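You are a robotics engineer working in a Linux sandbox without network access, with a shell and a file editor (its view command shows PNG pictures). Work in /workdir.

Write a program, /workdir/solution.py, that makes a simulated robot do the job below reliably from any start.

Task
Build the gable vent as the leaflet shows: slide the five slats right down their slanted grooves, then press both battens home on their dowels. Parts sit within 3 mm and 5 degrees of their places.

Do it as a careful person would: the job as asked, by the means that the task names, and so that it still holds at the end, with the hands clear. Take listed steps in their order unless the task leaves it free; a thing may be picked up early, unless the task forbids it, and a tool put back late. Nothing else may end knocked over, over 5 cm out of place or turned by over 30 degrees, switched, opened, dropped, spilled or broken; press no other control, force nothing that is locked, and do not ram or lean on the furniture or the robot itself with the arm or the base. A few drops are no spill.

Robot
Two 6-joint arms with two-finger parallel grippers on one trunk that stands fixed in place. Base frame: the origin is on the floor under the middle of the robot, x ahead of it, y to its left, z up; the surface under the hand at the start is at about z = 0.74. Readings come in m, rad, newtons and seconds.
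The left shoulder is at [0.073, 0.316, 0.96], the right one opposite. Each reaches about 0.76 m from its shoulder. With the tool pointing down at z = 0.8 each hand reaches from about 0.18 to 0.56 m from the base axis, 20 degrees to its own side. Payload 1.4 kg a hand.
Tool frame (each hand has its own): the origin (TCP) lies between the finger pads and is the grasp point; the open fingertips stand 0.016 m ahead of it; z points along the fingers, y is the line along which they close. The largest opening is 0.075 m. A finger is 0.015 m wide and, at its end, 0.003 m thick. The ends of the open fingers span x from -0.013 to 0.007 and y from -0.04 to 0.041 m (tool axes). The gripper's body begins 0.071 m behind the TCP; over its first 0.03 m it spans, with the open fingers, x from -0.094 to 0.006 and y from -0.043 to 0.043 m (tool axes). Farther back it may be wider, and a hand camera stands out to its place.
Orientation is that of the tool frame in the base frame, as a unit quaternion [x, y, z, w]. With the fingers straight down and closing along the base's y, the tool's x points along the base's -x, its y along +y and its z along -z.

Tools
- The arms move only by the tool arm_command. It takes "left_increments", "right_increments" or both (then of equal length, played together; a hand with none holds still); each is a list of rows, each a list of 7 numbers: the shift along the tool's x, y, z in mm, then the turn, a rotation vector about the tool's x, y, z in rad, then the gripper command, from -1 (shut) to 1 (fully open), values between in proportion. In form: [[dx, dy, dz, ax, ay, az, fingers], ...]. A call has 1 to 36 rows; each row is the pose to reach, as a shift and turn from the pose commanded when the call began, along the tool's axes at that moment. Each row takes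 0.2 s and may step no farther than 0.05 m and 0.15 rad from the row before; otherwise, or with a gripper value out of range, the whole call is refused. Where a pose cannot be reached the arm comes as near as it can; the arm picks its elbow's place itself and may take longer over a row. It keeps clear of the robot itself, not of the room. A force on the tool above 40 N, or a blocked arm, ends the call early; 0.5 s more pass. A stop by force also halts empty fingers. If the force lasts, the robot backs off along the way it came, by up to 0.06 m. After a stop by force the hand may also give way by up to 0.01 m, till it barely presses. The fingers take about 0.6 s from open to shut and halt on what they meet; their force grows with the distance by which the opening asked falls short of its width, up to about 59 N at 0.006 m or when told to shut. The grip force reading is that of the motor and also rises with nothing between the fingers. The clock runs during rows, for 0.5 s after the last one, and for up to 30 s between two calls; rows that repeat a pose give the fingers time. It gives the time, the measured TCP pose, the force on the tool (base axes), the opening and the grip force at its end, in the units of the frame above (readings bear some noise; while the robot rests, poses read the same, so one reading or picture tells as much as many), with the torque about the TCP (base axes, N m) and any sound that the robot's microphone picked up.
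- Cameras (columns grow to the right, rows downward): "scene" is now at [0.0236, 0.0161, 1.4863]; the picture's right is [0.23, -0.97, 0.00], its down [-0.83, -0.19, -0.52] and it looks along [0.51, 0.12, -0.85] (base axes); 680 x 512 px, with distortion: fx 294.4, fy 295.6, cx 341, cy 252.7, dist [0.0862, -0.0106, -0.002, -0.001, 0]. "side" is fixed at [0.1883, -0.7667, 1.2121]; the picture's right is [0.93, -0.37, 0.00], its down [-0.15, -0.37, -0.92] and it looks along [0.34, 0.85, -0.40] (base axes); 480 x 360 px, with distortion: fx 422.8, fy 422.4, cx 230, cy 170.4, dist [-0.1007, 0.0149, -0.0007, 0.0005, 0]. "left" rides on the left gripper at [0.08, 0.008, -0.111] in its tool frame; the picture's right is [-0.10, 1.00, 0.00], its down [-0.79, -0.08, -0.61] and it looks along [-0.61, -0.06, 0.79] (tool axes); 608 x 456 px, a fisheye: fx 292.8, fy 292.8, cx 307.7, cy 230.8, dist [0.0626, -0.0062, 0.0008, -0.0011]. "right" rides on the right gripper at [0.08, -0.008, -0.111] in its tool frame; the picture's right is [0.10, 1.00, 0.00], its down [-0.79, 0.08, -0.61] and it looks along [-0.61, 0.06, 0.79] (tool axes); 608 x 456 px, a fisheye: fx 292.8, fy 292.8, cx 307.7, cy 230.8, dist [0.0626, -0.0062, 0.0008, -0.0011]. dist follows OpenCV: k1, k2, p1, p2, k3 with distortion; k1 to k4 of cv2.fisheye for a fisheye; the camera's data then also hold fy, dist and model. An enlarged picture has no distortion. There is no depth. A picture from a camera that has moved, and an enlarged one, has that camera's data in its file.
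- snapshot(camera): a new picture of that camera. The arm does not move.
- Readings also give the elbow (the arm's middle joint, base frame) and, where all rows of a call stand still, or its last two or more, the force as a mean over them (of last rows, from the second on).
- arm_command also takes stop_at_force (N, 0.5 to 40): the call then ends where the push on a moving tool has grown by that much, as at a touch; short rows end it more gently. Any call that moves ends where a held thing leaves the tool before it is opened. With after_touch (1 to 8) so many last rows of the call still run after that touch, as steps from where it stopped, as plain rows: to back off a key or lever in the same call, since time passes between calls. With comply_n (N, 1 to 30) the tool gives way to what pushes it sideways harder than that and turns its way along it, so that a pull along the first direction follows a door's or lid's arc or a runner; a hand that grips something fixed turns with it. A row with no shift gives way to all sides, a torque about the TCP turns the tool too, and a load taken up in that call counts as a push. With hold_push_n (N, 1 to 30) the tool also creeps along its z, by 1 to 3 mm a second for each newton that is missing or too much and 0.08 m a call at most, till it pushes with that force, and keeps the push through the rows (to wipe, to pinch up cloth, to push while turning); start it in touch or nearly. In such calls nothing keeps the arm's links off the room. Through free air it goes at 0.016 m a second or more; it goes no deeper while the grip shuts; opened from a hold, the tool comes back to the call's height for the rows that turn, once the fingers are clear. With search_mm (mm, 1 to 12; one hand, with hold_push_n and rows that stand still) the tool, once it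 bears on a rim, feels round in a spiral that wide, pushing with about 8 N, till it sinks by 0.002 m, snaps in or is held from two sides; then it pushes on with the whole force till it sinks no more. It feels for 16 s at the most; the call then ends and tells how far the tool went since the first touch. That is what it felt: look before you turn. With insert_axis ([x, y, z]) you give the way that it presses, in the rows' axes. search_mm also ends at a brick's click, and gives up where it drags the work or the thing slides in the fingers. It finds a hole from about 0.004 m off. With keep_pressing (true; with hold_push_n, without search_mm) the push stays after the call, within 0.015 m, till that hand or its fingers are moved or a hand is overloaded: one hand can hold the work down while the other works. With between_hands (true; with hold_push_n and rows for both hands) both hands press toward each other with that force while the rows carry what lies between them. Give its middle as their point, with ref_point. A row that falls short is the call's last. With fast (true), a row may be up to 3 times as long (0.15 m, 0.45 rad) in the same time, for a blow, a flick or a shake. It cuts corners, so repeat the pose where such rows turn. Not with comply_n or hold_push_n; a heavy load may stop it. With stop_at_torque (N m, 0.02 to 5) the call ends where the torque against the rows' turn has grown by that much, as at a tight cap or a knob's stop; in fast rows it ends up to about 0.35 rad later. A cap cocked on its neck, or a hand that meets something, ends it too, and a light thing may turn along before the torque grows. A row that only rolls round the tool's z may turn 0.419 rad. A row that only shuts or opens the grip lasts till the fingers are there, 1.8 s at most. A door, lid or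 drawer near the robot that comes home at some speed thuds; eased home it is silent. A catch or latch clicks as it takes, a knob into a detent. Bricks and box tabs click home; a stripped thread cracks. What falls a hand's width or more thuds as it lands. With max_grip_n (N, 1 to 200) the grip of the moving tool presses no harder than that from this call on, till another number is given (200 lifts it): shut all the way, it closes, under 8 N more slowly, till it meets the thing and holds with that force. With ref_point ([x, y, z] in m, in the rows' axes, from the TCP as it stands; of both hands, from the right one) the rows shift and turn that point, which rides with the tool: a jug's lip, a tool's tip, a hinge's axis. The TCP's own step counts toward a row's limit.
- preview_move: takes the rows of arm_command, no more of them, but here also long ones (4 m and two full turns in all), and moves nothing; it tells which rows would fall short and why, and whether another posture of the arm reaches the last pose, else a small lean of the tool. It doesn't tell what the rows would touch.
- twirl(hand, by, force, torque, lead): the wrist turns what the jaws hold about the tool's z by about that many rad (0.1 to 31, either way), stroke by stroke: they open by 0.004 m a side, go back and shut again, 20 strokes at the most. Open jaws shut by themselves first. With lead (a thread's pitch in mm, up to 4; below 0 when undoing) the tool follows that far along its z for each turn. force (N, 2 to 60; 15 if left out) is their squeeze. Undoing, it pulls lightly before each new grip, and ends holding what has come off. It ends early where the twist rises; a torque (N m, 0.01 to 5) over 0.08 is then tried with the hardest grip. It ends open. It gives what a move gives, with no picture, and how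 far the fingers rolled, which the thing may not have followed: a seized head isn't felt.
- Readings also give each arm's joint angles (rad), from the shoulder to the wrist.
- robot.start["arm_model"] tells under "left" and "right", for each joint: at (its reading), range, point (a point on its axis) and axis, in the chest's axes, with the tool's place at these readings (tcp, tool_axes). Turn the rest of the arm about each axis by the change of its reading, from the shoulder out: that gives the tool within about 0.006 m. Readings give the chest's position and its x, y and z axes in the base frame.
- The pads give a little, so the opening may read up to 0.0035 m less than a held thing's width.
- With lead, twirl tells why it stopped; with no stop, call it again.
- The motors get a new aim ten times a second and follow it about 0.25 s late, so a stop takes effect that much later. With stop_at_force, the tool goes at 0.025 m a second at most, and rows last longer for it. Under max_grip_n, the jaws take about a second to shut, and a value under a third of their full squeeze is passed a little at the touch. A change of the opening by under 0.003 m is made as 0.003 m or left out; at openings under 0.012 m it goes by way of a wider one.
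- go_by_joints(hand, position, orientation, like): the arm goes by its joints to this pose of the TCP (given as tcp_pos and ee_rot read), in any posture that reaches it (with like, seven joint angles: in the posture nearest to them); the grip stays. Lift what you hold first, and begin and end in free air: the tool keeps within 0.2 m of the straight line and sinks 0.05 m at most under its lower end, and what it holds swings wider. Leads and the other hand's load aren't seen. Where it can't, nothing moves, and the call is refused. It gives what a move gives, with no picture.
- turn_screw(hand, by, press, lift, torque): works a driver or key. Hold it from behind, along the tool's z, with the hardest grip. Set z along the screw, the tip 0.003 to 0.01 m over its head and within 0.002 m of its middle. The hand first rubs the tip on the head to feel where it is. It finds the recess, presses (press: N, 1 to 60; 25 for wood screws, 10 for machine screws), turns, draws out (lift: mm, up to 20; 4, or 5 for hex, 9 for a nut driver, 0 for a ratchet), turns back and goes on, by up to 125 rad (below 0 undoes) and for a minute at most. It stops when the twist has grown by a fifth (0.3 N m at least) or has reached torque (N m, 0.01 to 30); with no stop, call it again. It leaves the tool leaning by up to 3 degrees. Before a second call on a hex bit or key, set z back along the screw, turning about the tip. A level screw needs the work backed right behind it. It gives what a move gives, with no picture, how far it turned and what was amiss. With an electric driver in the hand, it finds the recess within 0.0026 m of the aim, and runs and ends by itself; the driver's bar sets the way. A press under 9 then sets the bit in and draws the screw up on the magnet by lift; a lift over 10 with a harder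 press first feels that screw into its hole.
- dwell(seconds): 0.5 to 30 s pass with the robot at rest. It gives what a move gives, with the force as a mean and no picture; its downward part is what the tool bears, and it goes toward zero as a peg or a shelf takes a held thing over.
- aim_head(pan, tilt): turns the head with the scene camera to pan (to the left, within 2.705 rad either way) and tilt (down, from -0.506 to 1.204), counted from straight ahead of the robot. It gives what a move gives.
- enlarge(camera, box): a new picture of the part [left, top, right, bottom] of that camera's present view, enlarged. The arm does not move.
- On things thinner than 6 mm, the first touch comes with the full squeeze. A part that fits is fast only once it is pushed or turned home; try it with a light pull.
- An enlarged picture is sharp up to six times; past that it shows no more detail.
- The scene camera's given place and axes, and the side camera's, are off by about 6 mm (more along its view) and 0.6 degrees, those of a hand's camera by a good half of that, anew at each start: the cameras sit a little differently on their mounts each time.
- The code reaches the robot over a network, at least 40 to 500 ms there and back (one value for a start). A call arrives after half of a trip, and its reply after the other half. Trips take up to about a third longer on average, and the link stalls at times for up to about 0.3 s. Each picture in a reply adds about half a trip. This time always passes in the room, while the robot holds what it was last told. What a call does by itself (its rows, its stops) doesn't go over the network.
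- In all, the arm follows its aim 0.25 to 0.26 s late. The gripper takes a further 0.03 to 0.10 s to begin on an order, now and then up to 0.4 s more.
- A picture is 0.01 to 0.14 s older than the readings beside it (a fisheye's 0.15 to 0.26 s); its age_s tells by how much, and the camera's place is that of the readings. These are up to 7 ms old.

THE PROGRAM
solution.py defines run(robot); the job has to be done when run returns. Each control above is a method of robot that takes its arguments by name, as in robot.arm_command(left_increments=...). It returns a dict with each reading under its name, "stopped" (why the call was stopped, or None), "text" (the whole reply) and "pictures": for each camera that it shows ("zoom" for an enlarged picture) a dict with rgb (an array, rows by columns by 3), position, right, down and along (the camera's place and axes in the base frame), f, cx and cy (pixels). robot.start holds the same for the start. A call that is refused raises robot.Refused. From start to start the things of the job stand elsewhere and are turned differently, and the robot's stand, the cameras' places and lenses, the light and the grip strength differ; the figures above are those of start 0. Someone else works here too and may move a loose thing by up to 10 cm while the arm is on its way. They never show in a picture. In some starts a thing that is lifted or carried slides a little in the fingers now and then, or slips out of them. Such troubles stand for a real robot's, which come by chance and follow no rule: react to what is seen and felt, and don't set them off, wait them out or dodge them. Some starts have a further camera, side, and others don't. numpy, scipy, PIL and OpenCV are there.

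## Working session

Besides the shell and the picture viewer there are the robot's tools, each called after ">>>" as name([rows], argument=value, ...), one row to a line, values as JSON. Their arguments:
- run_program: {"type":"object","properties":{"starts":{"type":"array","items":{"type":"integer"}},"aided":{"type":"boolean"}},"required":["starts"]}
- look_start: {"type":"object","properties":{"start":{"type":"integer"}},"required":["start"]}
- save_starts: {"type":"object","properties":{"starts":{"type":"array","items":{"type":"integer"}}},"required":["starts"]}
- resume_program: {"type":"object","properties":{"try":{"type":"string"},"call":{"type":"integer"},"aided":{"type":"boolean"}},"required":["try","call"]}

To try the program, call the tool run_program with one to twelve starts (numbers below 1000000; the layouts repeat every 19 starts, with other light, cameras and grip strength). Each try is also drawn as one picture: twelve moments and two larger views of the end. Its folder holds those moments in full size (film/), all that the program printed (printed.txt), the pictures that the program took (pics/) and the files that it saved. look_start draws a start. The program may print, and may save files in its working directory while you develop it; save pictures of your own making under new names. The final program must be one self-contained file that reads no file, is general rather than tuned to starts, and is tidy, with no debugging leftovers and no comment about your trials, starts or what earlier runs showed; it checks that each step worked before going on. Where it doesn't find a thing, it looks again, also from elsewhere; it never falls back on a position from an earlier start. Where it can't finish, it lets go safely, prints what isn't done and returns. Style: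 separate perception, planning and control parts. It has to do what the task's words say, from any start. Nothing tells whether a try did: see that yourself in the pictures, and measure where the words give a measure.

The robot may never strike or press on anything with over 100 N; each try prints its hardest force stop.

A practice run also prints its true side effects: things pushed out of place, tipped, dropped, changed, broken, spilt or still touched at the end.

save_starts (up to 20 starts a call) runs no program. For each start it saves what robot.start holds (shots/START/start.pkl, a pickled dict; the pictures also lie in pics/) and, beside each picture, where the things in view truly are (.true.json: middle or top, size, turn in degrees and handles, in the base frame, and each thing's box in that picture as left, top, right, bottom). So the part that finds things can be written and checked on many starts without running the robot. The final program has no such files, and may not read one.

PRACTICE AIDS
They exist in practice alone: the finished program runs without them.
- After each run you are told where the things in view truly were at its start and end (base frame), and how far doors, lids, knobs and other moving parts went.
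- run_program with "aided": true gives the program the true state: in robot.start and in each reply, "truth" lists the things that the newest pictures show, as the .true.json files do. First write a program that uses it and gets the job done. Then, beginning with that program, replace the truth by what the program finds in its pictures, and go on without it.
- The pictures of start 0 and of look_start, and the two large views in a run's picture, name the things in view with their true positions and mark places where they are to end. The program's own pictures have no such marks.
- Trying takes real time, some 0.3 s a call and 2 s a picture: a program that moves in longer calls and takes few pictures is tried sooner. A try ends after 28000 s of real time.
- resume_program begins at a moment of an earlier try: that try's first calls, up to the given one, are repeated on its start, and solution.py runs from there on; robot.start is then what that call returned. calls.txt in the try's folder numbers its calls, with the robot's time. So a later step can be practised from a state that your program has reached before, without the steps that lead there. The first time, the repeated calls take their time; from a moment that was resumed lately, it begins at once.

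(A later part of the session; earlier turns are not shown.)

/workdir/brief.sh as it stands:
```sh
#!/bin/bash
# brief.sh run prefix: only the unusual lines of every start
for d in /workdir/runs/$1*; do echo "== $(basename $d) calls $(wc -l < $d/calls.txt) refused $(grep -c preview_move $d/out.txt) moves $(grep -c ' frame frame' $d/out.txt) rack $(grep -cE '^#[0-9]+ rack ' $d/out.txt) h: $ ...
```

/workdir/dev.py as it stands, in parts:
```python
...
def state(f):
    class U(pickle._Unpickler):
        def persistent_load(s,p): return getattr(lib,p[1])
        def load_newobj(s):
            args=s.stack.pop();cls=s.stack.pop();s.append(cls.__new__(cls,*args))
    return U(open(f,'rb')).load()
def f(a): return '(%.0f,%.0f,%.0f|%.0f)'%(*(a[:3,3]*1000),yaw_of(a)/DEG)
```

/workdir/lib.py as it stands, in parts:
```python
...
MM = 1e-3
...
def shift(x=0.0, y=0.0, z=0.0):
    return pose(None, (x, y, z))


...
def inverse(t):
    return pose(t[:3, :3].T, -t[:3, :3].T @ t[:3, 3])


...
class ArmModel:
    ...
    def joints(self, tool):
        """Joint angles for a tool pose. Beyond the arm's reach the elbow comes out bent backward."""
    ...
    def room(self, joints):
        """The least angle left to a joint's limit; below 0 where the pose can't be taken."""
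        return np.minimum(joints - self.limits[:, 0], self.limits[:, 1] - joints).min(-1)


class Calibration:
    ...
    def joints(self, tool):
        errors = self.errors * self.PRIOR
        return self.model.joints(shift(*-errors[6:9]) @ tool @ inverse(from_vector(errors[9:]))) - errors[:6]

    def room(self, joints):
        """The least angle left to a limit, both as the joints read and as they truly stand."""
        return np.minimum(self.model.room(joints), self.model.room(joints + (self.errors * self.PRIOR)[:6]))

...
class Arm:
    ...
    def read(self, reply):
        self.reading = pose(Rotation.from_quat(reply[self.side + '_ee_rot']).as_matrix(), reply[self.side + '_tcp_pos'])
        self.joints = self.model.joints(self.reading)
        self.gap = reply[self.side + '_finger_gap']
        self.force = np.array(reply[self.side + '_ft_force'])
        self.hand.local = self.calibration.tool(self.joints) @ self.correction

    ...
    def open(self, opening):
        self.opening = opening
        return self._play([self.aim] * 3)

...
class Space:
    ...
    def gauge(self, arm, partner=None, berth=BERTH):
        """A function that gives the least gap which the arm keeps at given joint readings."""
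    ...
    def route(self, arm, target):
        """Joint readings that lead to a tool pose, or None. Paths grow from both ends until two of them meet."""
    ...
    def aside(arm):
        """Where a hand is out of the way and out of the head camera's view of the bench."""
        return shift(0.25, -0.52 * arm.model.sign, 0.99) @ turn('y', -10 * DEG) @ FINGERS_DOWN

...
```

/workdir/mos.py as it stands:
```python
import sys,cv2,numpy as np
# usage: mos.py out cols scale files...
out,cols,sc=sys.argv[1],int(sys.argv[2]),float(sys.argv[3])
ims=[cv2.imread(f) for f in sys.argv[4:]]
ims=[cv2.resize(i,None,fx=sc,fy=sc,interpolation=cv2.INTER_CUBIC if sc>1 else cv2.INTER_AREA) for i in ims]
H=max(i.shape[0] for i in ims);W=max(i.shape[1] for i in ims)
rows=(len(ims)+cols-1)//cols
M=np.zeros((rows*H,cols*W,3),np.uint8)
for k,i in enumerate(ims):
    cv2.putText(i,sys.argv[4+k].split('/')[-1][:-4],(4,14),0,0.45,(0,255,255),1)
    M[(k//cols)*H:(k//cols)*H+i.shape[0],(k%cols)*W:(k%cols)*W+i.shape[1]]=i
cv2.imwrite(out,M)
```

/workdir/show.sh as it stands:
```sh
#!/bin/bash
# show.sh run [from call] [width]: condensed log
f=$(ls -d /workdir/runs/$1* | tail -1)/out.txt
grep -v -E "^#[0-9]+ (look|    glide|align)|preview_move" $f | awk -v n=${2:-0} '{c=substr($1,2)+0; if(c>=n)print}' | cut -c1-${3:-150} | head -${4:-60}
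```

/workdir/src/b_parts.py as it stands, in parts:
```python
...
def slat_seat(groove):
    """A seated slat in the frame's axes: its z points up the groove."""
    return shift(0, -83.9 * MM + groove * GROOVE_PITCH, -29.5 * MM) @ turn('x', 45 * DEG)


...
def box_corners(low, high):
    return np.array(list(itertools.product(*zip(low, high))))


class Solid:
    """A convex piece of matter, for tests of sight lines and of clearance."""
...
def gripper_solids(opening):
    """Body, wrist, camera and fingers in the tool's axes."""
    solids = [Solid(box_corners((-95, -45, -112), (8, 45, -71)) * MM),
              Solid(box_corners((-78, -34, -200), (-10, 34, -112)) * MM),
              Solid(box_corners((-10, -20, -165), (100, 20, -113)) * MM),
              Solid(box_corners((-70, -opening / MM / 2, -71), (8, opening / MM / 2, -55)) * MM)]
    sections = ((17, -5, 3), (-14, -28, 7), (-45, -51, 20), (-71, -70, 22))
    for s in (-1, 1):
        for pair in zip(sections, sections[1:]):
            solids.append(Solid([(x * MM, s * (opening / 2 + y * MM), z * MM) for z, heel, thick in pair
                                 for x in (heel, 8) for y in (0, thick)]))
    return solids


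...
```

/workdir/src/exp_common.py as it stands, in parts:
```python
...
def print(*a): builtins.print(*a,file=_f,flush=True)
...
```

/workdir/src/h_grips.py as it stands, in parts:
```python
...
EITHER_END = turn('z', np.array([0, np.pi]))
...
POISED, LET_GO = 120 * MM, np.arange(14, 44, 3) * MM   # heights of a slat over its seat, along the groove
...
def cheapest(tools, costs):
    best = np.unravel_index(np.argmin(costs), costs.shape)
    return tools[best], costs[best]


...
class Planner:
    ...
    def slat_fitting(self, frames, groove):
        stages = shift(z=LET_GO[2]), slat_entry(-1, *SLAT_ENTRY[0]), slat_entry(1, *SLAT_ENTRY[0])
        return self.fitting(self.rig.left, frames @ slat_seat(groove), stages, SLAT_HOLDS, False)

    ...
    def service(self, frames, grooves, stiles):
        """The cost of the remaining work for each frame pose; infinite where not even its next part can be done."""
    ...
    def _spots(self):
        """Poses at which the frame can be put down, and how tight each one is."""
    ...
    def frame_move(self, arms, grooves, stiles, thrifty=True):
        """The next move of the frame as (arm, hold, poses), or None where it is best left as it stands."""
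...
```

```bash
cd /workdir; ./brief.sh 023 150 5 | cut -c1-200 | grep -v -E "^  (-|  )"; ./show.sh 023_start29 222 200 30; ./show.sh 023_start31 0 150 16
```

```text
== 023_start22 calls 336 refused 1 moves 9 rack 2 h: -0.1 -0.1 -0.1 0.1  press:  entries 4
#216 SETBACK the left arm finds no free way
#222 SETBACK the left arm finds no free way
#228 SETBACK the left arm finds no free way
Not done: 1 slats and 2 battens are not fitted.
== 023_start26 calls 352 refused 0 moves 2 rack 2 h: 0.1 -0.2 -0.1 -0.1 0.4 0.3 0.4  press: -20. -20.  entries 7
#300 SETBACK a thing is not where it was
== 023_start29 calls 233 refused 0 moves 2 rack 0 h: -0.2 -0.3 -0.5 -0.4 -0.1  press:  entries 5
#214 SETBACK a thing is not where it was
#232   ! arm_command stopped in row 5 (right hand): the held thing left the tool; the commanded pose is now the measured one
#232 SETBACK the right hand has lost its load

== 023_start31 calls 82 refused 0 moves 0 rack 0 h:  press:  entries 0
#23 SETBACK the left arm finds no free way
#32 SETBACK the left arm finds no free way
#40 SETBACK the left arm finds no free way
#48 SETBACK the left arm finds no free way
#56 SETBACK the left arm finds no free way
Not done: 5 slats and 2 battens are not fitted.
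== 023_start33 calls 378 refused 0 moves 1 rack 2 h: -0. -0.1 0. -0. 0.3 0.3 0.8  press: -20. -20.  entries 10
#161   ! arm_command None left hand out of reach, approached as far as the arm can: row 4 (row 4: the arm would meet the other arm; short by 0.006 m a
#165   ! arm_command None left hand out of reach, approached as far as the arm can: row 15 (row 15: the arm would meet the robot's body; short by 0.00
#171 SETBACK the left hand missed its grip
#337 SETBACK the batten did not find its dowels
== 023_start34 calls 344 refused 0 moves 3 rack 2 h: 0.1 0.1 0.1 0.2 0.1 1.9 0.3  press: -20. -20. -28. -35.  entries 7
#331   ! arm_command stopped in row 19 (right hand): the arm was blocked; the commanded pose is now the measured one
#333   ! arm_command stopped in row 21 (right hand): the arm was blocked; the commanded pose is now the measured one heard: snap
#224 survey rack@(459,377,787|-59.3) 0 0
#224 survey batten0@(583,-374,748|-0.9) 0.965 95.3
#224 survey frame@(465,16,804|-170.7) 0.966 294
#224 survey batten1@(456,-254,748|15.3) 0.472 65.6
#224 find batten1@(415,-265,748|15.6) 0.952 [0.95 0.83 0.61 0.84 0.49]
#224 take batten 0 [   0.    0.   13.    0.  180.    0.]
#232   ! arm_command stopped in row 5 (right hand): the held thing left the tool; the commanded pose is now the measured one
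#232 SETBACK the right hand has lost its load
#8 find frame@(533,-112,804|84.0) 0.914 [0.91 0.88 0.47 0.46 0.48 0.46 0.36 0.36 0.36 0.31]
#8 find rack@(517,203,787|-113.5) 0.945 [0.95 0.42 0.46 0.72 0.44]
#8 find batten0@(530,-433,748|-1.2) 0.958 [0.93 0.96 0.61 0.52 0.62]
#8 find batten1@(527,-286,748|-0.4) 0.929 [0.93 0.62 0.52 0.53 0.44]
#8 front 0.288 [frame@(529,-110,804|84.1) rack@(516,204,787|-113.4) batten0@(530,-433,748|-1.2) batten1@(527,-286,748|-0.4)]
#8    truth vent frame [0.527, -0.114, 0.779] 84 0
#8    truth cedar batten [0.526, -0.291, 0.748] -90 0
#8    truth cedar batten [0.528, -0.438, 0.748] -91 0
#12 find frame@(529,-110,804|84.0) 0.935 [0.94 0.84 0.37 0.37 0.78 0.7 0.52 0.54 0.33 0.32]
#15 find rack@(516,204,787|-113.4) 0.944 [0.94 0.59 0.72 0.56 0.79]
#18 find frame@(528,-110,804|84.1) 0.907 [0.91 0.82 0.45 0.52 0.73 0.66 0.32 0.31 0.91 0.82]
#21 find batten0@(530,-433,748|-1.3) 0.895 [0.89 0.65 0.64 0.58 0.52]
#21 frame move inf inf None
#21 take slat inf [   0.    0.   31.    0.  180.    0.]
#23 SETBACK the left arm finds no free way
#31 survey batten1@(527,-286,748|-0.4) 0.929 56
```

```bash
cd /workdir && grep -E "frame move|frame frame|SETBACK|take slat| rack " runs/023_start22/out.txt | grep -v truth | cut -c1-140 | head -40; awk '{c=substr($1,2)+0; if(c>=150&&c<=190)print}' runs/023_start33/out.txt | grep -v -E "truth vent|survey" | cut -c1-190
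```

```text
#20 frame move inf 1.53 [right (-118,0,-16|-90.0) (440,-40,844|-90.0)]
#40 frame frame@(436,-39,804|-90.2)
#54 rack -0.1 -0.0994 rack@(411,418,787|-112.4)
#54 take slat 0 [   0.    0.   31. -180.    0.    0.]
#85 take slat 0 [   0.    0.   31. -180.    0.    0.]
#125 take slat 0 [   0.    0.   31. -180.    0.    0.]
#158 take slat 0 [   0.    0.   31. -180.    0.    0.]
#206 rack 0.0994 -0.000817 rack@(501,378,787|-112.0)
#206 take slat 0 [   0.    0.   31. -180.    0.    0.]
#216 SETBACK the left arm finds no free way
#222 SETBACK the left arm finds no free way
#228 SETBACK the left arm finds no free way
#233 frame move 2.28 1.36 [right (0,-143,-16|-0.0) (440,-30,804|-90.0)]
#246 frame frame@(439,-36,804|-91.0)
#246 frame move 2.35 1.37 [right (0,-143,-16|-0.0) (440,-30,804|-90.0)]
#259 frame frame@(440,-36,804|-91.2)
#259 frame move 2.35 1.38 [right (0,-143,-16|-0.0) (440,-30,804|-90.0)]
#271 frame frame@(440,-37,804|-91.2)
#271 frame move 2.35 1.38 [right (0,-143,-16|-0.0) (440,-30,804|-90.0)]
#284 frame frame@(440,-37,804|-91.2)
#284 frame move 2.35 1.38 [right (0,-143,-16|-0.0) (440,-30,804|-90.0)]
#296 frame frame@(440,-38,804|-91.2)
#296 frame move 2.35 1.38 [right (0,-143,-16|-0.0) (440,-30,804|-90.0)]
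#308 frame frame@(440,-37,804|-91.6)
#308 frame move 2.35 1.38 [right (0,-143,-16|-0.0) (440,-30,804|-90.0)]
#320 frame frame@(440,-36,804|-91.5)
#320 frame move 2.35 1.38 [right (0,-143,-16|-0.0) (440,-30,804|-90.0)]
#334 frame frame@(441,-35,804|-91.2)
#151 look l[ 0.8 -0.1  0.6 -0.   0.  -0.1] r[ 0.  -0.1 -0.1  0.   0.  -0. ] slat1:0.56(10)/0.81(25) batten1:0.86(24)/0.00(0) frame:0.94(180)/0.93(136)
#151 align [-0.6 -1.1 -0.2 -0.6 -0.4  0.1]
#152     glide l 6 [ 1.5  0.7 -0.9  0.2 -0.1  0.1] [-0.6 -0.5  0. ] room 0.91
#154 look l[-2.2 -0.3 -0.6  0.1 -0.1  0.3] r[-0.1 -0.   0.2  0.  -0.  -0. ] slat1:0.73(8)/0.84(24) batten1:0.64(13)/0.00(0) frame:0.93(132)/0.94(140)
#154 entered [ 0.9 -0.3 55.7  0.9  1.2 54.5]
#155     glide l 3 [-0.2  0.3  0.5 -0.2  0.2  0.1] [ 0.1 -0.8 -0.1] room 0.98
#157     glide l 5 [-2.2  3.   0.7 -0.3 -0.2 -0.5] [ 1.  -1.7 -0.4] room 0.90
#159 look l[ 1.4  0.8  0.5  0.   0.1 -0.2] r[-0.  -0.  -0.1  0.  -0.   0. ] slat1:0.77(16)/1.00(8) batten1:0.83(17)/0.00(0) frame:0.92(156)/0.94(156)
#159 heights [-0.  -0.2] 0.848 25.1
#159    truth seat [-0.3  0.6 -0.6] 45
#161   ! arm_command None left hand out of reach, approached as far as the arm can: row 4 (row 4: the arm would meet the other arm; short by 0.006 m and 0.017 rad)
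#162 look l[-0.9 -0.8  0.5 -0.3  0.1  0. ] rack:1.00(8) frame:0.95(171)
#163     glide l 17 [-138.1  -59.2   25.2  -15.6  -34.    -2. ] [-0.8 -0.8  1.5] room 0.20
#164 look l[-0.6  0.9  0.1  0.4  0.1 -0. ] slat0:0.79(18) rack:0.79(18) frame:0.81(175)
#165   ! arm_command None left hand out of reach, approached as far as the arm can: row 15 (row 15: the arm would meet the robot's body; short by 0.007 m and 0.035 rad)
#165     glide l 11 [ -78.1 -151.7  -52.9    5.4  -39.6    6.6] [-1.2 -1.4 -1.1] room 0.32
#166     glide l 12 [100.6 -32.6   3.9  32.6  -7.2   9.1] [-4.4 -2.6  6.2] room 0.15
#168     glide l 8 [ 26.6  56.3 -43.5  -8.   22.6 -18.1] [-1.2  1.2  1. ] room 0.73
#169     glide l 7 [-34.   68.1  18.6 -16.6   0.6   2.5] [ 1.5  0.2  3.2] room 0.70
#171 SETBACK the left hand missed its grip
#173     glide l 5 [-12.1 -64.1   5.7   2.7   0.6   0.2] [ 1.7 -0.3  0.3] room 0.56
#183 find rack@(403,353,787|-85.7) 0.594 [0.59 0.41 0.48 0.43 0.45]
#186 look l[ 0.9  0.9  0.4 -0.2 -0.  -0.3] rack:0.91(18) frame:0.95(152)
#187     glide l 5 [ 0.3 -2.5  1.2  0.3  0.1  0.1] [ 0.3 -0.5  0.4] room 0.54
#188 look l[-1.   0.3  0.2 -0.   0.   0.1] slat0:0.93(23) frame:0.93(139) rack:0.93(23)
#189     glide l 2 [ 1.7  0.7 -1.1 -0.1  0.1  0.3] [ 1.3  0.   0.6] room 0.51
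#190     glide l 1 [-1.6 -1.3  0.8 -0.2 -0.1 -0.2] [ 0.1  0.5  0.3] room 0.50
```

```bash
cd /workdir && python3 - <<'EOF'
def sub(path, old, new, count=1):
    s=open(path).read()
    assert old in s, (path, old)
    open(path,'w').write(s.replace(old,new,count))
sub('src/b_parts.py','''    solids = [Solid(box_corners((-95''','''    opening = max(opening, 1 * MM)
    solids = [Solid(box_corners((-95''')
EOF
cat > t17.py <<'EOF'
from dev import *
J=state('runs/023_start22/state216.pkl');B=J.bench;R=J.rig;S=J.space
for a in R.arms: a.may_follow=lambda p:True
print([f(a.pose) for a in R.arms],[a.joints for a in R.arms])
F=B.frame.pose;slat=R.left.load
end,c=cheapest(EITHER_END,J.planner.slat_fitting(F[None],0)[0,0])
T=F@slat_seat(0)@shift(z=POISED)@end@inverse(slat.local);q=R.left.calibration.joints(T)
g=S.gauge(R.left)
t=time.time();print(c,f(T),q,R.left.calibration.room(q),g(q),g(R.left.joints),S.route(R.left,T),time.time()-t)
for i in range(3):
    t=time.time();print(S.route(R.left,T),S.route(R.left,S.aside(R.left)),time.time()-t)
print([round(g(x)*1000) for x in np.linspace(R.left.joints,q,15)])
for dz in (.01,.02,.04,.06): 
    q=R.left.calibration.joints(shift(z=dz)@R.left.pose);print(dz,g(q),R.left.calibration.room(q))
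J=state('runs/023_start31/state023.pkl');B=J.bench;R=J.rig;S=J.space
for fr in (.288,.28,.274,.265):
    B.front=fr;sp,ti=J.planner._spots();sv=J.planner.service(sp,J.grooves,J.stiles)
    m=J.planner.frame_move(R.arms,J.grooves,J.stiles)
    print(fr,len(sp),np.isfinite(sv).sum(),[(f(sp[i]),round(sv[i],2)) for i in np.argsort(sv)[:5]],m and f(m[2][-1]))
EOF
python3 t17.py; python3 mos.py v/a.png 2 0.8 runs/023_start31/pics/*scene.png | head -2; ls runs/023_start31/pics | head -8 | tr '\n' ' '
```

```text
['(402,420,910|-112)', '(250,-520,990|180)'] [array([-0.44,  0.48,  1.5 ,  1.15,  1.58,  0.72]), array([-0.82,  0.02,  1.74,  1.21,  1.44, -0.87])]
0.0 (246,-40,879|90) [ 1.4   0.5   1.79  0.67  2.35 -0.25] 0.7608800983019508 -0.006062158365623765 0.030000000000000002 None 0.00777745246887207
None None 0.0049512386322021484
None None 0.004937410354614258
None None 0.004864215850830078
[30, 30, 30, 30, 30, 30, 30, 30, 26, 15, 9, 8, 11, 11, -6]
0.01 0.030000000000000002 0.33936507609243693
0.02 0.030000000000000002 0.3017023455523462
0.04 0.030000000000000002 0.22456610547781586
0.06 0.030000000000000002 0.1444633440617087
0.288 82 41 [('(460,-100,804|-90)', np.float64(0.47)), ('(460,-110,804|-90)', np.float64(0.47)), ('(460,-90,804|-90)', np.float64(0.47)), ('(480,-100,804|-90)', np.float64(0.47)), ('(480,-90,804|-90)', np.float64(0.53))] None
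0.28 94 45 [('(460,-100,804|-90)', np.float64(0.47)), ('(460,-90,804|-90)', np.float64(0.47)), ('(460,-110,804|-90)', np.float64(0.47)), ('(480,-100,804|-90)', np.float64(0.47)), ('(480,-90,804|-90)', np.float64(0.53))] (420,-100,844|-0)
0.274 114 55 [('(440,-90,804|-90)', np.float64(0.3)), ('(440,-110,804|-90)', np.float64(0.38)), ('(460,-90,804|-100)', np.float64(0.45)), ('(460,-80,804|-100)', np.float64(0.45)), ('(460,-100,804|-90)', np.float64(0.47))] (420,-100,844|-0)
0.265 122 59 [('(440,-90,804|-90)', np.float64(0.3)), ('(440,-110,804|-90)', np.float64(0.38)), ('(460,-90,804|-100)', np.float64(0.45)), ('(460,-80,804|-100)', np.float64(0.45)), ('(460,-100,804|-90)', np.float64(0.47))] (420,-100,844|-0)
000_left.json 000_left.png 000_right.json 000_right.png 000_scene.json 000_scene.png 000_side.json 000_side.png 
```

```bash
cd /workdir && awk '{c=substr($1,2)+0; if(c>=296&&c<=308)print}' runs/023_start26/out.txt | grep -v -E "truth vent|glide" | cut -c1-190;  awk '{c=substr($1,2)+0; if(c>=305&&c<=378)print}' runs/023_start33/out.txt | grep -v -E "truth vent|survey|glide r 1|0.187, 0.812" | cut -c1-170
```

```text
#297 look l[-0.1 -0.   3.1 -0.2  0.1  0. ] frame:0.85(156)
#297 frame frame@(458,-37,804|-89.0)
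#297 take batten 0.7 [-30.   0.  13.   0. 156.   0.]
#300 look r[-3.  -2.9  0.2  0.1 -0.3  0.3] batten0:0.00(24) frame:0.89(115)
#300 find batten0@(421,-271,748|34.4) 0.957 [0.96 0.95 0.95 0.95 0.63]
#300 SETBACK a thing is not where it was
#306 look l[-1.9 -2.  -1.2  0.7 -0.5  0.4] r[ 0.4 -0.2  0.9  0.   0.1 -0.1] batten0:0.62(46)/0.91(18) frame:0.90(152)/0.84(128)
#307     glide r 2 [ 1.2 -1.  -0.6  0.1 -0.3 -0.3] [-4.6 -4.1 -1.3] room 0.44
#312 look l[-0.   0.1  0.  -0.  -0.  -0. ] r[-0.8 -1.2  0.9  0.1  0.1  0.1] batten0:0.71(46)/0.74(21) frame:0.96(95)/0.83(129)
#312 align [-3.3 -3.  -2.1 -3.2 -1.9  0. ]
#317 look l[-0.  -0.1 -0.1  0.1 -0.   0. ] r[-0.1 -0.4 -0.4  0.  -0.1  0.1] batten0:0.67(46)/0.72(21) frame:0.93(96)/0.84(128)
#317 align [-3.1 -0.3  1.  -3.1  0.   0.4]
#323 look l[-0. -0.  0. -0.  0.  0.] r[ 0.6  0.7 -0.1 -0.1  0.  -0.1] batten0:0.64(46)/0.70(21) frame:0.92(97)/0.87(122)
#323 align [-3.4  1.8  1.3 -3.4  0.7  0.9]
#327 look l[-0.  0.  0. -0.  0.  0.] r[-0.2 -0.1 -0.3  0.  -0.  -0. ] batten0:0.61(46)/0.67(21) frame:0.92(103)/0.89(116)
#327 align [-3.1  0.1  1.  -3.1  0.7  0.2]
#328     glide r 3 [ -7.3   1.9 -17.   -0.2  -0.8   0.3] [-1.   1.4  5.2] room 0.39
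#330 look l[ 0.   0.   0.1 -0.   0.  -0. ] r[-0.4  0.6 -0.5 -0.  -0.1  0. ] batten0:0.66(46)/0.74(18) frame:0.96(90)/0.88(118)
#330 entered [-1.8  1.4 14.4 -1.4  2.8 -0.6]
#330    truth cedar batten [0.475, 0.055, 0.82] 90 3
#331     glide r 3 [-2.   2.   0.6 -0.7 -0.3 -0.3] [ 1.5  1.7  3.8] room 0.39
#333 look l[-0. -0.  0. -0.  0.  0.] r[ 0.4  0.1  0.  -0.   0.  -0.1] batten0:0.65(46)/0.65(21) frame:0.96(90)/0.89(112)
#333 entered [-1.8  3.4 14.6 -1.3  2.8 -0.6]
#333    truth cedar batten [0.477, 0.056, 0.82] 90 4
#334     glide r 3 [-1.8  1.4  0.7 -0.5 -0.6 -0.1] [ 3.2  4.3  2.9] room 0.41
#336 look l[-0.2  0.1  0.1 -0.  -0.  -0. ] r[-0.  -0.1  0.3  0.1  0.  -0. ] batten0:0.65(46)/0.65(21) frame:0.96(91)/0.90(113)
#336 entered [-1.7  2.1 14.7 -1.3  3.5 -1. ]
#336    truth cedar batten [0.479, 0.056, 0.82] 90 4
#337     glide r 2 [-1.2 -0.6 -0.8 -0.1 -0.5 -0. ] [-3.2 -1.7 -1.3] room 0.18
#337 SETBACK the batten did not find its dowels
#351 look l[-1.4 -0.8 -0.3  0.2 -0.5  0.3] r[ 0.7 -0.2  0.7  0.   0.  -0.1] batten0:0.85(43)/0.89(15) frame:0.89(189)/0.91(107)
#352     glide r 3 [ 2.3 -2.   1.9  0.5  0.3 -0.3] [ 1.8  1.5 -0.5] room 0.45
#357 look l[ 0.1  0.  -0.2  0.1  0.1 -0. ] r[-0.8 -2.1  1.   0.   0.   0.2] batten0:0.77(44)/0.91(15) frame:0.87(151)/0.85(133)
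#357 align [ 1.  -2.2 -0.4  1.  -1.2 -0.7]
#363 look l[-0.  -0.1 -0.   0.   0.   0. ] r[ 1.5  0.9  0.6 -0.  -0.1 -0.2] batten0:0.80(44)/0.89(15) frame:0.89(142)/0.85(133)
#363 align [-0.1 -0.  -1.1 -0.1  0.3 -1.7]
#364     glide r 2 [ -4.7   0.5 -12.5  -0.2  -0.4  -0. ] [ 0.5  0.2  3.6] room 0.49
#366 look l[ 0.1 -0.  -0.  -0.  -0.   0. ] r[-1.4 -0.6 -1.5  0.  -0.   0. ] batten0:0.84(44)/0.94(15) frame:0.95(111)/0.87(129)
#366 entered [ 0.3 -0.8  6.1  0.3 -1.2  4.9]
#366    truth cedar batten [0.453, 0.053, 0.818] 90 1
#367   ! arm_command None heard: snap
#367 press [ -0.  -0. -20.] [  0.8   2.1  17.8] 31
#371     glide r 3 [-0.6  0.6  0.4 -0.3 -0.   0.1] [ 0.5  0.1 -1.5] room 0.50
#373 look l[-0.   0.1  0.1  0.   0.  -0. ] r[-0.2 -0.3  0.9  0.   0.1  0.2] batten0:0.85(46)/0.94(24) frame:0.92(183)/0.89(162)
#373 heights [ 0.8  0.1] 0.878 70.9
#373    truth cedar batten [0.453, 0.053, 0.812] 90 1
```

```bash
cd /workdir && ls && wc -l src/*.py && cat build.sh && cat src/a_geom.py src/b_parts.py
```

```text
__pycache__
brief.sh
build.sh
dev.py
lib.py
meas.py
mos.py
pics
reach.py
runs
shots
show.sh
solution.py
src
start0
t1.py
t10.py
t11.py
t12.py
t13.py
t14.py
t15.py
t16.py
t17.py
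t18.py
t19.py
t2.py
t3.py
t4.py
t5.py
t6.py
t7.py
t8.py
t9.py
v
    80 src/a_geom.py
   189 src/b_parts.py
   384 src/c_vision.py
   105 src/d_kin.py
   182 src/e_arm.py
    37 src/exp1.py
    53 src/exp2.py
    18 src/exp3.py
    30 src/exp4.py
     9 src/exp5.py
    28 src/exp6.py
    26 src/exp7.py
    30 src/exp8.py
    18 src/exp9.py
    45 src/exp_common.py
   213 src/f_bench.py
   171 src/g_plan.py
   252 src/h_grips.py
   275 src/i_skills.py
   167 src/j_job.py
    42 src/kin.py
    73 src/zdev.py
  2427 total
#!/bin/bash
# build.sh [extra file]: development build;  build.sh final: clean build
cd /workdir
if [ "$1" = final ]; then python3 final.py; else cat src/[a-z]_*.py src/zdev.py $1 > solution.py; fi
python3 -m py_compile solution.py
"""Builds the gable vent: five slats into their slanted grooves, two battens onto their dowels."""
import functools
import itertools

import cv2
import numpy as np
from scipy.spatial import ConvexHull
from scipy.spatial.transform import Rotation

# =============================================================================
# Geometry helpers. A pose is a 4 x 4 matrix; lengths are metres.
# =============================================================================

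MM = 1e-3
DEG = np.pi / 180


def pose(rotation=None, position=(0, 0, 0)):
    result = np.eye(4)
    if rotation is not None:
        result[:3, :3] = rotation
    result[:3, 3] = position
    return result


def shift(x=0.0, y=0.0, z=0.0):
    return pose(None, (x, y, z))


def turn(axis, angle):
    """One pose, or a stack of them for an array of angles."""
    c, s = np.cos(angle), np.sin(angle)
    i, j = {'x': (1, 2), 'y': (2, 0), 'z': (0, 1)}[axis]
    result = np.zeros(np.shape(angle) + (4, 4)) + np.eye(4)
    result[..., i, i], result[..., i, j], result[..., j, i], result[..., j, j] = c, -s, s, c
    return result


def flat(x, y, z, yaw):
    return shift(x, y, z) @ turn('z', yaw)


def inverse(t):
    return pose(t[:3, :3].T, -t[:3, :3].T @ t[:3, 3])


def apply(t, points):
    return np.asarray(points) @ t[:3, :3].T + t[:3, 3]


def from_vector(v):
    """Pose from [shift, rotation vector]."""
    return pose(cv2.Rodrigues(np.array(v[3:], float))[0], v[:3])


def to_vector(t):
    return np.r_[t[:3, 3], Rotation.from_matrix(t[:3, :3]).as_rotvec()]


def blend(a, b, share):
    return a @ from_vector(to_vector(inverse(a) @ b) * share)


def apart(a, b):
    """Distance and angle between two poses."""
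    v = to_vector(inverse(a) @ b)
    return np.linalg.norm(v[:3]), np.linalg.norm(v[3:])


def yaw_of(t):
    return np.arctan2(t[1, 0], t[0, 0])


def wrap(angle, period=2 * np.pi):
    return (angle + period / 2) % period - period / 2


def unit(v):
    return v / np.maximum(np.linalg.norm(v, axis=-1, keepdims=True), 1e-12)


# =============================================================================
# The kit's parts and the robot's own shape
# =============================================================================

BENCH_Z = 0.74
# Frame axes: origin in the middle of its top, x along the slats, grooves falling toward +y.
FRAME_SIZE = np.array([254.0, 305.0, 63.5]) * MM
FRAME_TOP = BENCH_Z + FRAME_SIZE[2]
WALL = 19 * MM
GROOVE_DEPTH, GROOVE_PITCH, GROOVES = 7 * MM, 46 * MM, 5
DOWEL_X, DOWEL_Y, DOWEL_HEIGHT, HOLE_RADIUS = 120 * MM, 141.7 * MM, 14.5 * MM, 4.6 * MM
SLAT_SIZE = np.array([228.0, 9.5, 70.0]) * MM
BATTEN_SIZE = np.array([305.0, 32.0, 16.0]) * MM
RACK_PITCH, RACK_SLAT_Z, RACK_SLOT_DEPTH = 55 * MM, BENCH_Z + 47 * MM, 22 * MM
AXES = np.eye(3)


def slat_seat(groove):
    """A seated slat in the frame's axes: its z points up the groove."""
    return shift(0, -83.9 * MM + groove * GROOVE_PITCH, -29.5 * MM) @ turn('x', 45 * DEG)


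def batten_seat(stile):
    return shift(stile * DOWEL_X, 0, BATTEN_SIZE[2] / 2) @ turn('z', 90 * DEG)


def rack_slot(slot):
    return shift(y=(slot - 2) * RACK_PITCH)


def box_corners(low, high):
    return np.array(list(itertools.product(*zip(low, high))))


class Solid:
    """A convex piece of matter, for tests of sight lines and of clearance."""

    def __init__(self, corners):
        self.corners = np.asarray(corners, float)
        planes = np.unique(np.round(ConvexHull(self.corners).equations, 6), axis=0)
        self.normals, self.offsets = planes[:, :3], planes[:, 3]
        self.rim = np.vstack([self.corners, [(a + b) / 2 for a, b in itertools.combinations(self.corners, 2)]])

    def skin(self, spacing):
        """Points all over the surface."""
        points = []
        for a, b, c in self.corners[ConvexHull(self.corners).simplices]:
            a, b, c = min(itertools.permutations((a, b, c)), key=lambda t: -np.linalg.norm(t[1] - t[2]))
            u, v = np.meshgrid(*(np.linspace(0, 1, int(np.linalg.norm(end - a) / spacing) + 2) for end in (b, c)))
            inside = u + v < 1.001
            points.append(a + np.outer(u[inside], b - a) + np.outer(v[inside], c - a))
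        return np.unique(np.round(np.vstack(points), 4), axis=0)

    def distance(self, points):
        """Never more than the true distance; below 0 inside."""
        return (points @ self.normals.T + self.offsets).max(-1)

    def hides(self, eye, points, margin):
        """Whether the solid, grown by margin, stands between the eye and each point."""
        start = self.normals @ eye + self.offsets - margin
        if start.max() < 0:
            return np.zeros(len(points), bool)
        slope = (points - eye) @ self.normals.T
        slope[np.abs(slope) < 1e-12] = 1e-12
        crossing = -start / slope
        enters = np.where(slope < 0, crossing, 0).max(1)
        leaves = np.where(slope > 0, crossing, 1).min(1)
        return np.maximum(enters, 0) < np.minimum(leaves, 1)


class Shape:
    """Points along a part's edges, each with the two faces that meet there, and the part's solids."""

    def __init__(self, spacing=3 * MM):
        self.spacing = spacing
        self.solids = []
        self.edges = 0
        self.samples = np.zeros((0, 15))

    def add_edge(self, a, b, face1, face2, bevel=0.0, trust=1.0):
        a, b = np.array(a, float), np.array(b, float)
        length = np.linalg.norm(b - a)
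        count = max(2, int(length / self.spacing) - 1)
        end = min(3 * MM / length, 0.35)
        points = a + np.linspace(end, 1 - end, count)[:, None] * (b - a)
        common = np.r_[(b - a) / length, unit(np.array(face1, float)), unit(np.array(face2, float)),
                       bevel, trust, self.edges]
        self.samples = np.vstack([self.samples, np.c_[points, np.tile(common, (count, 1))]])
        self.edges += 1

    def add_box(self, size, bevel):
        half = np.asarray(size) / 2
        for along in range(3):
            i, j = (along + 1) % 3, (along + 2) % 3
            for si, sj in itertools.product((-1, 1), repeat=2):
                middle = si * half[i] * AXES[i] + sj * half[j] * AXES[j]
                self.add_edge(middle - half[along] * AXES[along], middle + half[along] * AXES[along],
                              si * AXES[i], sj * AXES[j], bevel)
        self.solids.append(Solid(box_corners(-half, half)))
        return self


def frame_shape():
    shape = Shape()
    (wide, long, _), high = FRAME_SIZE / 2, FRAME_SIZE[2]
    inner, rail, back, mesh = wide - WALL, long - WALL, wide - WALL + GROOVE_DEPTH, -59.6 * MM
    x, y, z = AXES
    for s in (-1, 1):
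        shape.add_edge((s * wide, -long, 0), (s * wide, long, 0), z, s * x)
        shape.add_edge((s * wide, -long, -high), (s * wide, long, -high), s * x, -z, trust=0.4)
        shape.add_edge((s * inner, -rail, mesh), (s * inner, rail, mesh), -s * x, -z, trust=0.4)
        shape.add_edge((-inner, s * long, 0), (inner, s * long, 0), z, s * y, 1 * MM)
        shape.add_edge((-inner, s * rail, 0), (inner, s * rail, 0), z, -s * y, 1 * MM)
        shape.add_edge((-wide, s * long, -high), (wide, s * long, -high), s * y, -z, trust=0.4)
        shape.add_edge((-inner, s * rail, mesh), (inner, s * rail, mesh), -s * y, -z, trust=0.4)
        for t in (-1, 1):
            shape.add_edge((s * wide, t * long, 0), (s * wide, t * long, -high), s * x, t * y)
            shape.add_edge((s * inner, t * long, 0), (s * wide, t * long, 0), z, t * y)
        land = -rail
        for groove in range(GROOVES):
            near, lip = np.array([-125.6, -104.0]) * MM + groove * GROOVE_PITCH
            shape.add_edge((s * inner, land, 0), (s * inner, near, 0), z, -s * x, 1 * MM)
            shape.add_edge((s * back, near, 0), (s * back, lip, 0), z, -s * x)
            shape.add_edge((s * inner, lip, 0), (s * back, lip, 0), z, -y - z)
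            shape.add_edge((s * inner, lip + 5.5 * MM, -7 * MM), (s * inner, lip + 48 * MM, -49.5 * MM),
                           -s * x, -y - z, trust=0.4)
            land = lip
        shape.add_edge((s * inner, land, 0), (s * inner, rail, 0), z, -s * x, 1 * MM)
        shape.solids.append(Solid(box_corners((s * inner, -long, -high), (s * wide, long, 0))))
        shape.solids.append(Solid(box_corners((-inner, s * rail, -high), (inner, s * long, 0))))
    return shape


def batten_shape():
    shape, top = Shape().add_box(BATTEN_SIZE, 1.2 * MM), BATTEN_SIZE[2] / 2
    for end in (-1, 1):
        for outward in turn('z', np.arange(6) * 60 * DEG)[:, :3, 0]:
            rim, along = (end * DOWEL_Y, 0, top) + HOLE_RADIUS * outward, np.cross(AXES[2], outward) * 2 * MM
            shape.add_edge(rim - along, rim + along, AXES[2], -outward, trust=0.4)
    return shape


def rack_shape():
    """The pale rack only hides things; it is found by the slats that stand in it."""
    shape, foot = Shape(), BENCH_Z - RACK_SLAT_Z
    for s in (-1, 1):
        shape.solids.append(Solid(box_corners((s * 64 * MM, -135 * MM, foot), (s * 85 * MM, 135 * MM, foot + 34 * MM))))
    return shape


def finger_shape():
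    """The outline of the fully open fingers, as the hand's own camera sees it."""
    shape = Shape(spacing=1 * MM)
    for s in (-1, 1):
        tip, kink, knuckle, toe, heel = np.array([(7.2, 39.3, 17.6), (7.9, 44.3, -13.9), (8.4, 55.7, -42.5),
                                                  (-2.9, 37.5, 18.6), (-42.3, 38.0, -35.0)]) * (1, s, 1) * MM
        shape.add_edge(tip, kink, (1, 0, 0), (0, s, 0))
        shape.add_edge(kink, knuckle, (1, 0, 0), (0, s, 0))
        shape.add_edge(toe, heel, (0, -s, 0), (-0.83, 0, 0.56))
    return shape


@functools.lru_cache(None)
def gripper_solids(opening):
    """Body, wrist, camera and fingers in the tool's axes."""
    opening = max(opening, 1 * MM)
    solids = [Solid(box_corners((-95, -45, -112), (8, 45, -71)) * MM),
              Solid(box_corners((-78, -34, -200), (-10, 34, -112)) * MM),
              Solid(box_corners((-10, -20, -165), (100, 20, -113)) * MM),
              Solid(box_corners((-70, -opening / MM / 2, -71), (8, opening / MM / 2, -55)) * MM)]
    sections = ((17, -5, 3), (-14, -28, 7), (-45, -51, 20), (-71, -70, 22))
    for s in (-1, 1):
        for pair in zip(sections, sections[1:]):
            solids.append(Solid([(x * MM, s * (opening / 2 + y * MM), z * MM) for z, heel, thick in pair
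                                 for x in (heel, 8) for y in (0, thick)]))
    return solids


FRAME = frame_shape()
SLAT = Shape().add_box(SLAT_SIZE, 1.2 * MM)
BATTEN = batten_shape()
RACK = rack_shape()
FINGERS = finger_shape()
# Upper arm, forearm and wrist, each in the axes of the joint that carries it.
LINKS = (Solid(box_corners((-45, -50, -40), (45, 50, 300)) * MM),
         Solid(np.vstack([box_corners((-45, -50, -40), (45, 50, 100)), box_corners((210, -35, 25), (280, 35, 95))]) * MM),
         Solid(box_corners((-40, -40, -110), (40, 40, 30)) * MM))
STAND_FRONT, STAND_TOP = 0.17, 0.91
```

```bash
cd /workdir && cat src/e_arm.py
```

```text
# =============================================================================
# Control: moving the arms
# =============================================================================

FULL_OPENING = 75 * MM


class Setback(Exception):
    """A step did not work out."""


class Arm:
    """One arm. Its methods take the poses at which the tool is truly to be, not those that it would read."""

    PLAY = np.array([2.5, 6.0, 1.5, 0.0, 4.0, 2.2]) * 1e-3   # how far friction lets each joint trail its aim
    STIFFNESS = np.array([80.0, 80.0, 80.0, 10.0, 10.0, 10.0])   # N m for each rad that a joint trails its aim
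    ROW_SHIFT, ROW_TURN = 30 * MM, 0.1

    def __init__(self, rig, side):
        self.rig, self.side = rig, side
        self.model = ArmModel(side, rig.robot.start)
        self.calibration = Calibration(self.model)
        self.hand, self.lens = Estimate(np.eye(4)), None
        self.correction, self.is_placed = np.eye(4), False
        self.load, self.held_gap = None, 0.0
        self.read(rig.robot.start)
        self.aim, self.slack, self.opening = self.joints, np.zeros(6), self.gap

    def read(self, reply):
        self.reading = pose(Rotation.from_quat(reply[self.side + '_ee_rot']).as_matrix(), reply[self.side + '_tcp_pos'])
        self.joints = self.model.joints(self.reading)
        self.gap = reply[self.side + '_finger_gap']
        self.force = np.array(reply[self.side + '_ft_force'])
        self.hand.local = self.calibration.tool(self.joints) @ self.correction

    @property
    def pose(self):
        return self.hand.pose

    def sighted(self, learn):
        """Takes over the place at which vision has just put the hand."""
        if learn:
            self.calibration.learn(self.joints, self.pose, self.hand.doubt)
        self.correction = inverse(self.calibration.tool(self.joints)) @ self.pose
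        self.is_placed = True

    def joints_for(self, tool):
        return self.calibration.joints(tool @ inverse(self.correction))

    def room_at(self, tool):
        return self.calibration.room(self.calibration.joints(tool))

    def solids(self, joints=None, opening=None):
        """(estimate, solid) pairs of the links and the gripper, as they stand or at other joint angles."""
        hand = self.hand if joints is None else Estimate(self.calibration.tool(joints))
        links = self.calibration.links(self.joints if joints is None else joints)
        gripper = gripper_solids(round(self.gap if opening is None else opening, 3))
        return [(Estimate(link), solid) for link, solid in zip(links, LINKS)] + [(hand, solid) for solid in gripper]

    def _rows(self, start, aims):
        back, fingers = inverse(self.model.tool(start)), float(np.clip(2 * self.opening / FULL_OPENING - 1, -1, 1))
        rows, last = [], np.zeros(3)
        for aim in aims:
            offset, rotation = np.split(to_vector(back @ self.model.tool(aim)), 2)
            last = min(rotation, rotation - 2 * np.pi * unit(rotation), key=lambda v: np.linalg.norm(v - last))
            rows.append([*(offset / MM).tolist(), *last.tolist(), fingers])
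        return {self.side + '_increments': rows}

    def _play(self, aims, **options):
        """Sends joint aims as rows. Returns the robot's reply."""
        self.is_placed = False
        for first in range(0, len(aims), 30):
            reply = self.rig.call('arm_command', **self._rows(self.aim, aims[first:first + 30]), **options)
            for aim in aims[first:first + 30]:
                self.slack, self.aim = np.clip(self.slack + aim - self.aim, -self.PLAY, self.PLAY), aim
            if reply['stopped']:
                self.aim, self.slack = self.joints, np.zeros(6)
                break
        return reply

    def may_follow(self, path):
        """Whether the robot itself finds every one of these joint readings in reach and clear of its body."""
        some = path[np.unique(np.linspace(0, len(path) - 1, 20).astype(int))]
        return 'fall short' not in self.rig.call('preview_move', **self._rows(self.joints, some))['text']

    @property
    def lead(self):
        """How far the aim lies beyond the joints, to make up for weight and other loads."""
        return self.aim - self.slack - self.joints

    def follow(self, path, pace=1.0, lead=None, may_stop=False):
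        """Goes through joint readings, keeping the present lead unless another is given, and comes to rest."""
        lead, slack, last, corners = self.lead if lead is None else lead, self.slack, self.joints, [self.aim]
        for joints in path:
            share = smoothstep(np.abs(joints - last), 0.5e-3, 2e-3)
            slack, last = slack + share * (self.PLAY * np.sign(joints - last) - slack), joints
            corners.append(joints + lead + slack)
        fine = np.vstack([np.linspace(a, b, 8, endpoint=False) for a, b in zip(corners, corners[1:])] + [corners[-1]])
        tools = self.model.tool(fine)
        steps = [max(distance / self.ROW_SHIFT, angle / self.ROW_TURN) for distance, angle in map(apart, tools, tools[1:])]
        progress = np.r_[0, np.cumsum(steps)] / pace + np.arange(len(fine)) * 1e-9
        count = int(np.ceil(1.25 * progress[-1]))
        time = np.arange(1, count + 1) / count
        eased = (time - 0.25 * np.sin(2 * np.pi * time) / (2 * np.pi)) * progress[-1]
        aims = np.stack([np.interp(eased, progress, column) for column in fine.T], -1)
        stopped = self._play([*aims, aims[-1], aims[-1]])['stopped']
        if self.has_dropped():
            raise Setback(f'the {self.side} hand has lost its load')
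        if stopped and not may_stop:
            raise Setback(f'the {self.side} arm was stopped: {stopped}')

    def glide(self, *targets, pace=0.4, lead=None):
        """Goes in straight lines through the targets."""
        path = []
        for start, end in zip((self.pose,) + targets, targets):
            distance, angle = apart(start, end)
            count = int(max(distance / (15 * MM), angle / 0.08)) + 1
            path += [self.joints_for(blend(start, end, (i + 1) / count)) for i in range(count)]
        if self.calibration.room(np.array(path)).min() < min(-0.1, self.calibration.room(self.joints) - 0.02):
            raise Setback(f'the {self.side} arm does not reach that far')
        self.follow(path, pace, lead)
        note('    glide', self.side[0], len(path), md(to_vector(inverse(targets[-1]) @ self.pose)), self.force, 'room %.2f' % self.calibration.room(self.joints))

    def settle(self, target, within=1.2 * MM, tries=4):
        """Corrects until the tool is at the target; a turn counts as the shift that it makes 0.1 m away."""
        for _ in range(tries):
            distance, angle = apart(self.pose, target)
            if distance < within and angle * 0.1 < within * 0.6:
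                return
            self.glide(target)

    def travel(self, path):
        """Goes a long way through free air, slowing down at each corner."""
        self.aim, self.correction = self.joints + self.slack, np.eye(4)
        for corner in path:
            self.follow([corner])

    def press(self, force, lead):
        """Leans on what the tool touches with a force, given in the base's axes, and then eases off to that lead."""
        slopes = (self.model.tool(self.joints + 1e-5 * np.eye(6)) - self.model.tool(self.joints))[:, :3, 3] / 1e-5
        self.follow([self.joints], 0.4, lead + slopes @ force / self.STIFFNESS, may_stop=True)
        note('press', force, self.force, self.gap * 1000)
        self.follow([self.joints], 0.6, lead)

    def has_dropped(self):
        return self.load is not None and self.gap < self.held_gap / 2

    def open(self, opening):
        self.opening = opening
        return self._play([self.aim] * 3)

    def close(self, force=200):
        self.opening = 0.0
        return self._play([self.aim] * 6, max_grip_n=force)


class Rig:
    """The robot: two arms and its cameras."""

    def __init__(self, robot):
        self.robot, self.snaps = robot, 0
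        self.left, self.right = Arm(self, 'left'), Arm(self, 'right')
        self.arms = (self.left, self.right)

    def other(self, arm):
        return self.left if arm is self.right else self.right

    def call(self, control, **arguments):
        try:
            reply = getattr(self.robot, control)(**arguments)
        except self.robot.Refused as refusal:
            raise Setback(f'{control} was refused: {refusal}') from refusal
        self.snaps += any('heard' in line and 'snap' in line for line in reply['text'].splitlines())
        if 'left_tcp_pos' in reply:
            for arm in self.arms:
                arm.read(reply)
        return reply

    def screens(self):
        return self.left.solids() + self.right.solids()
```

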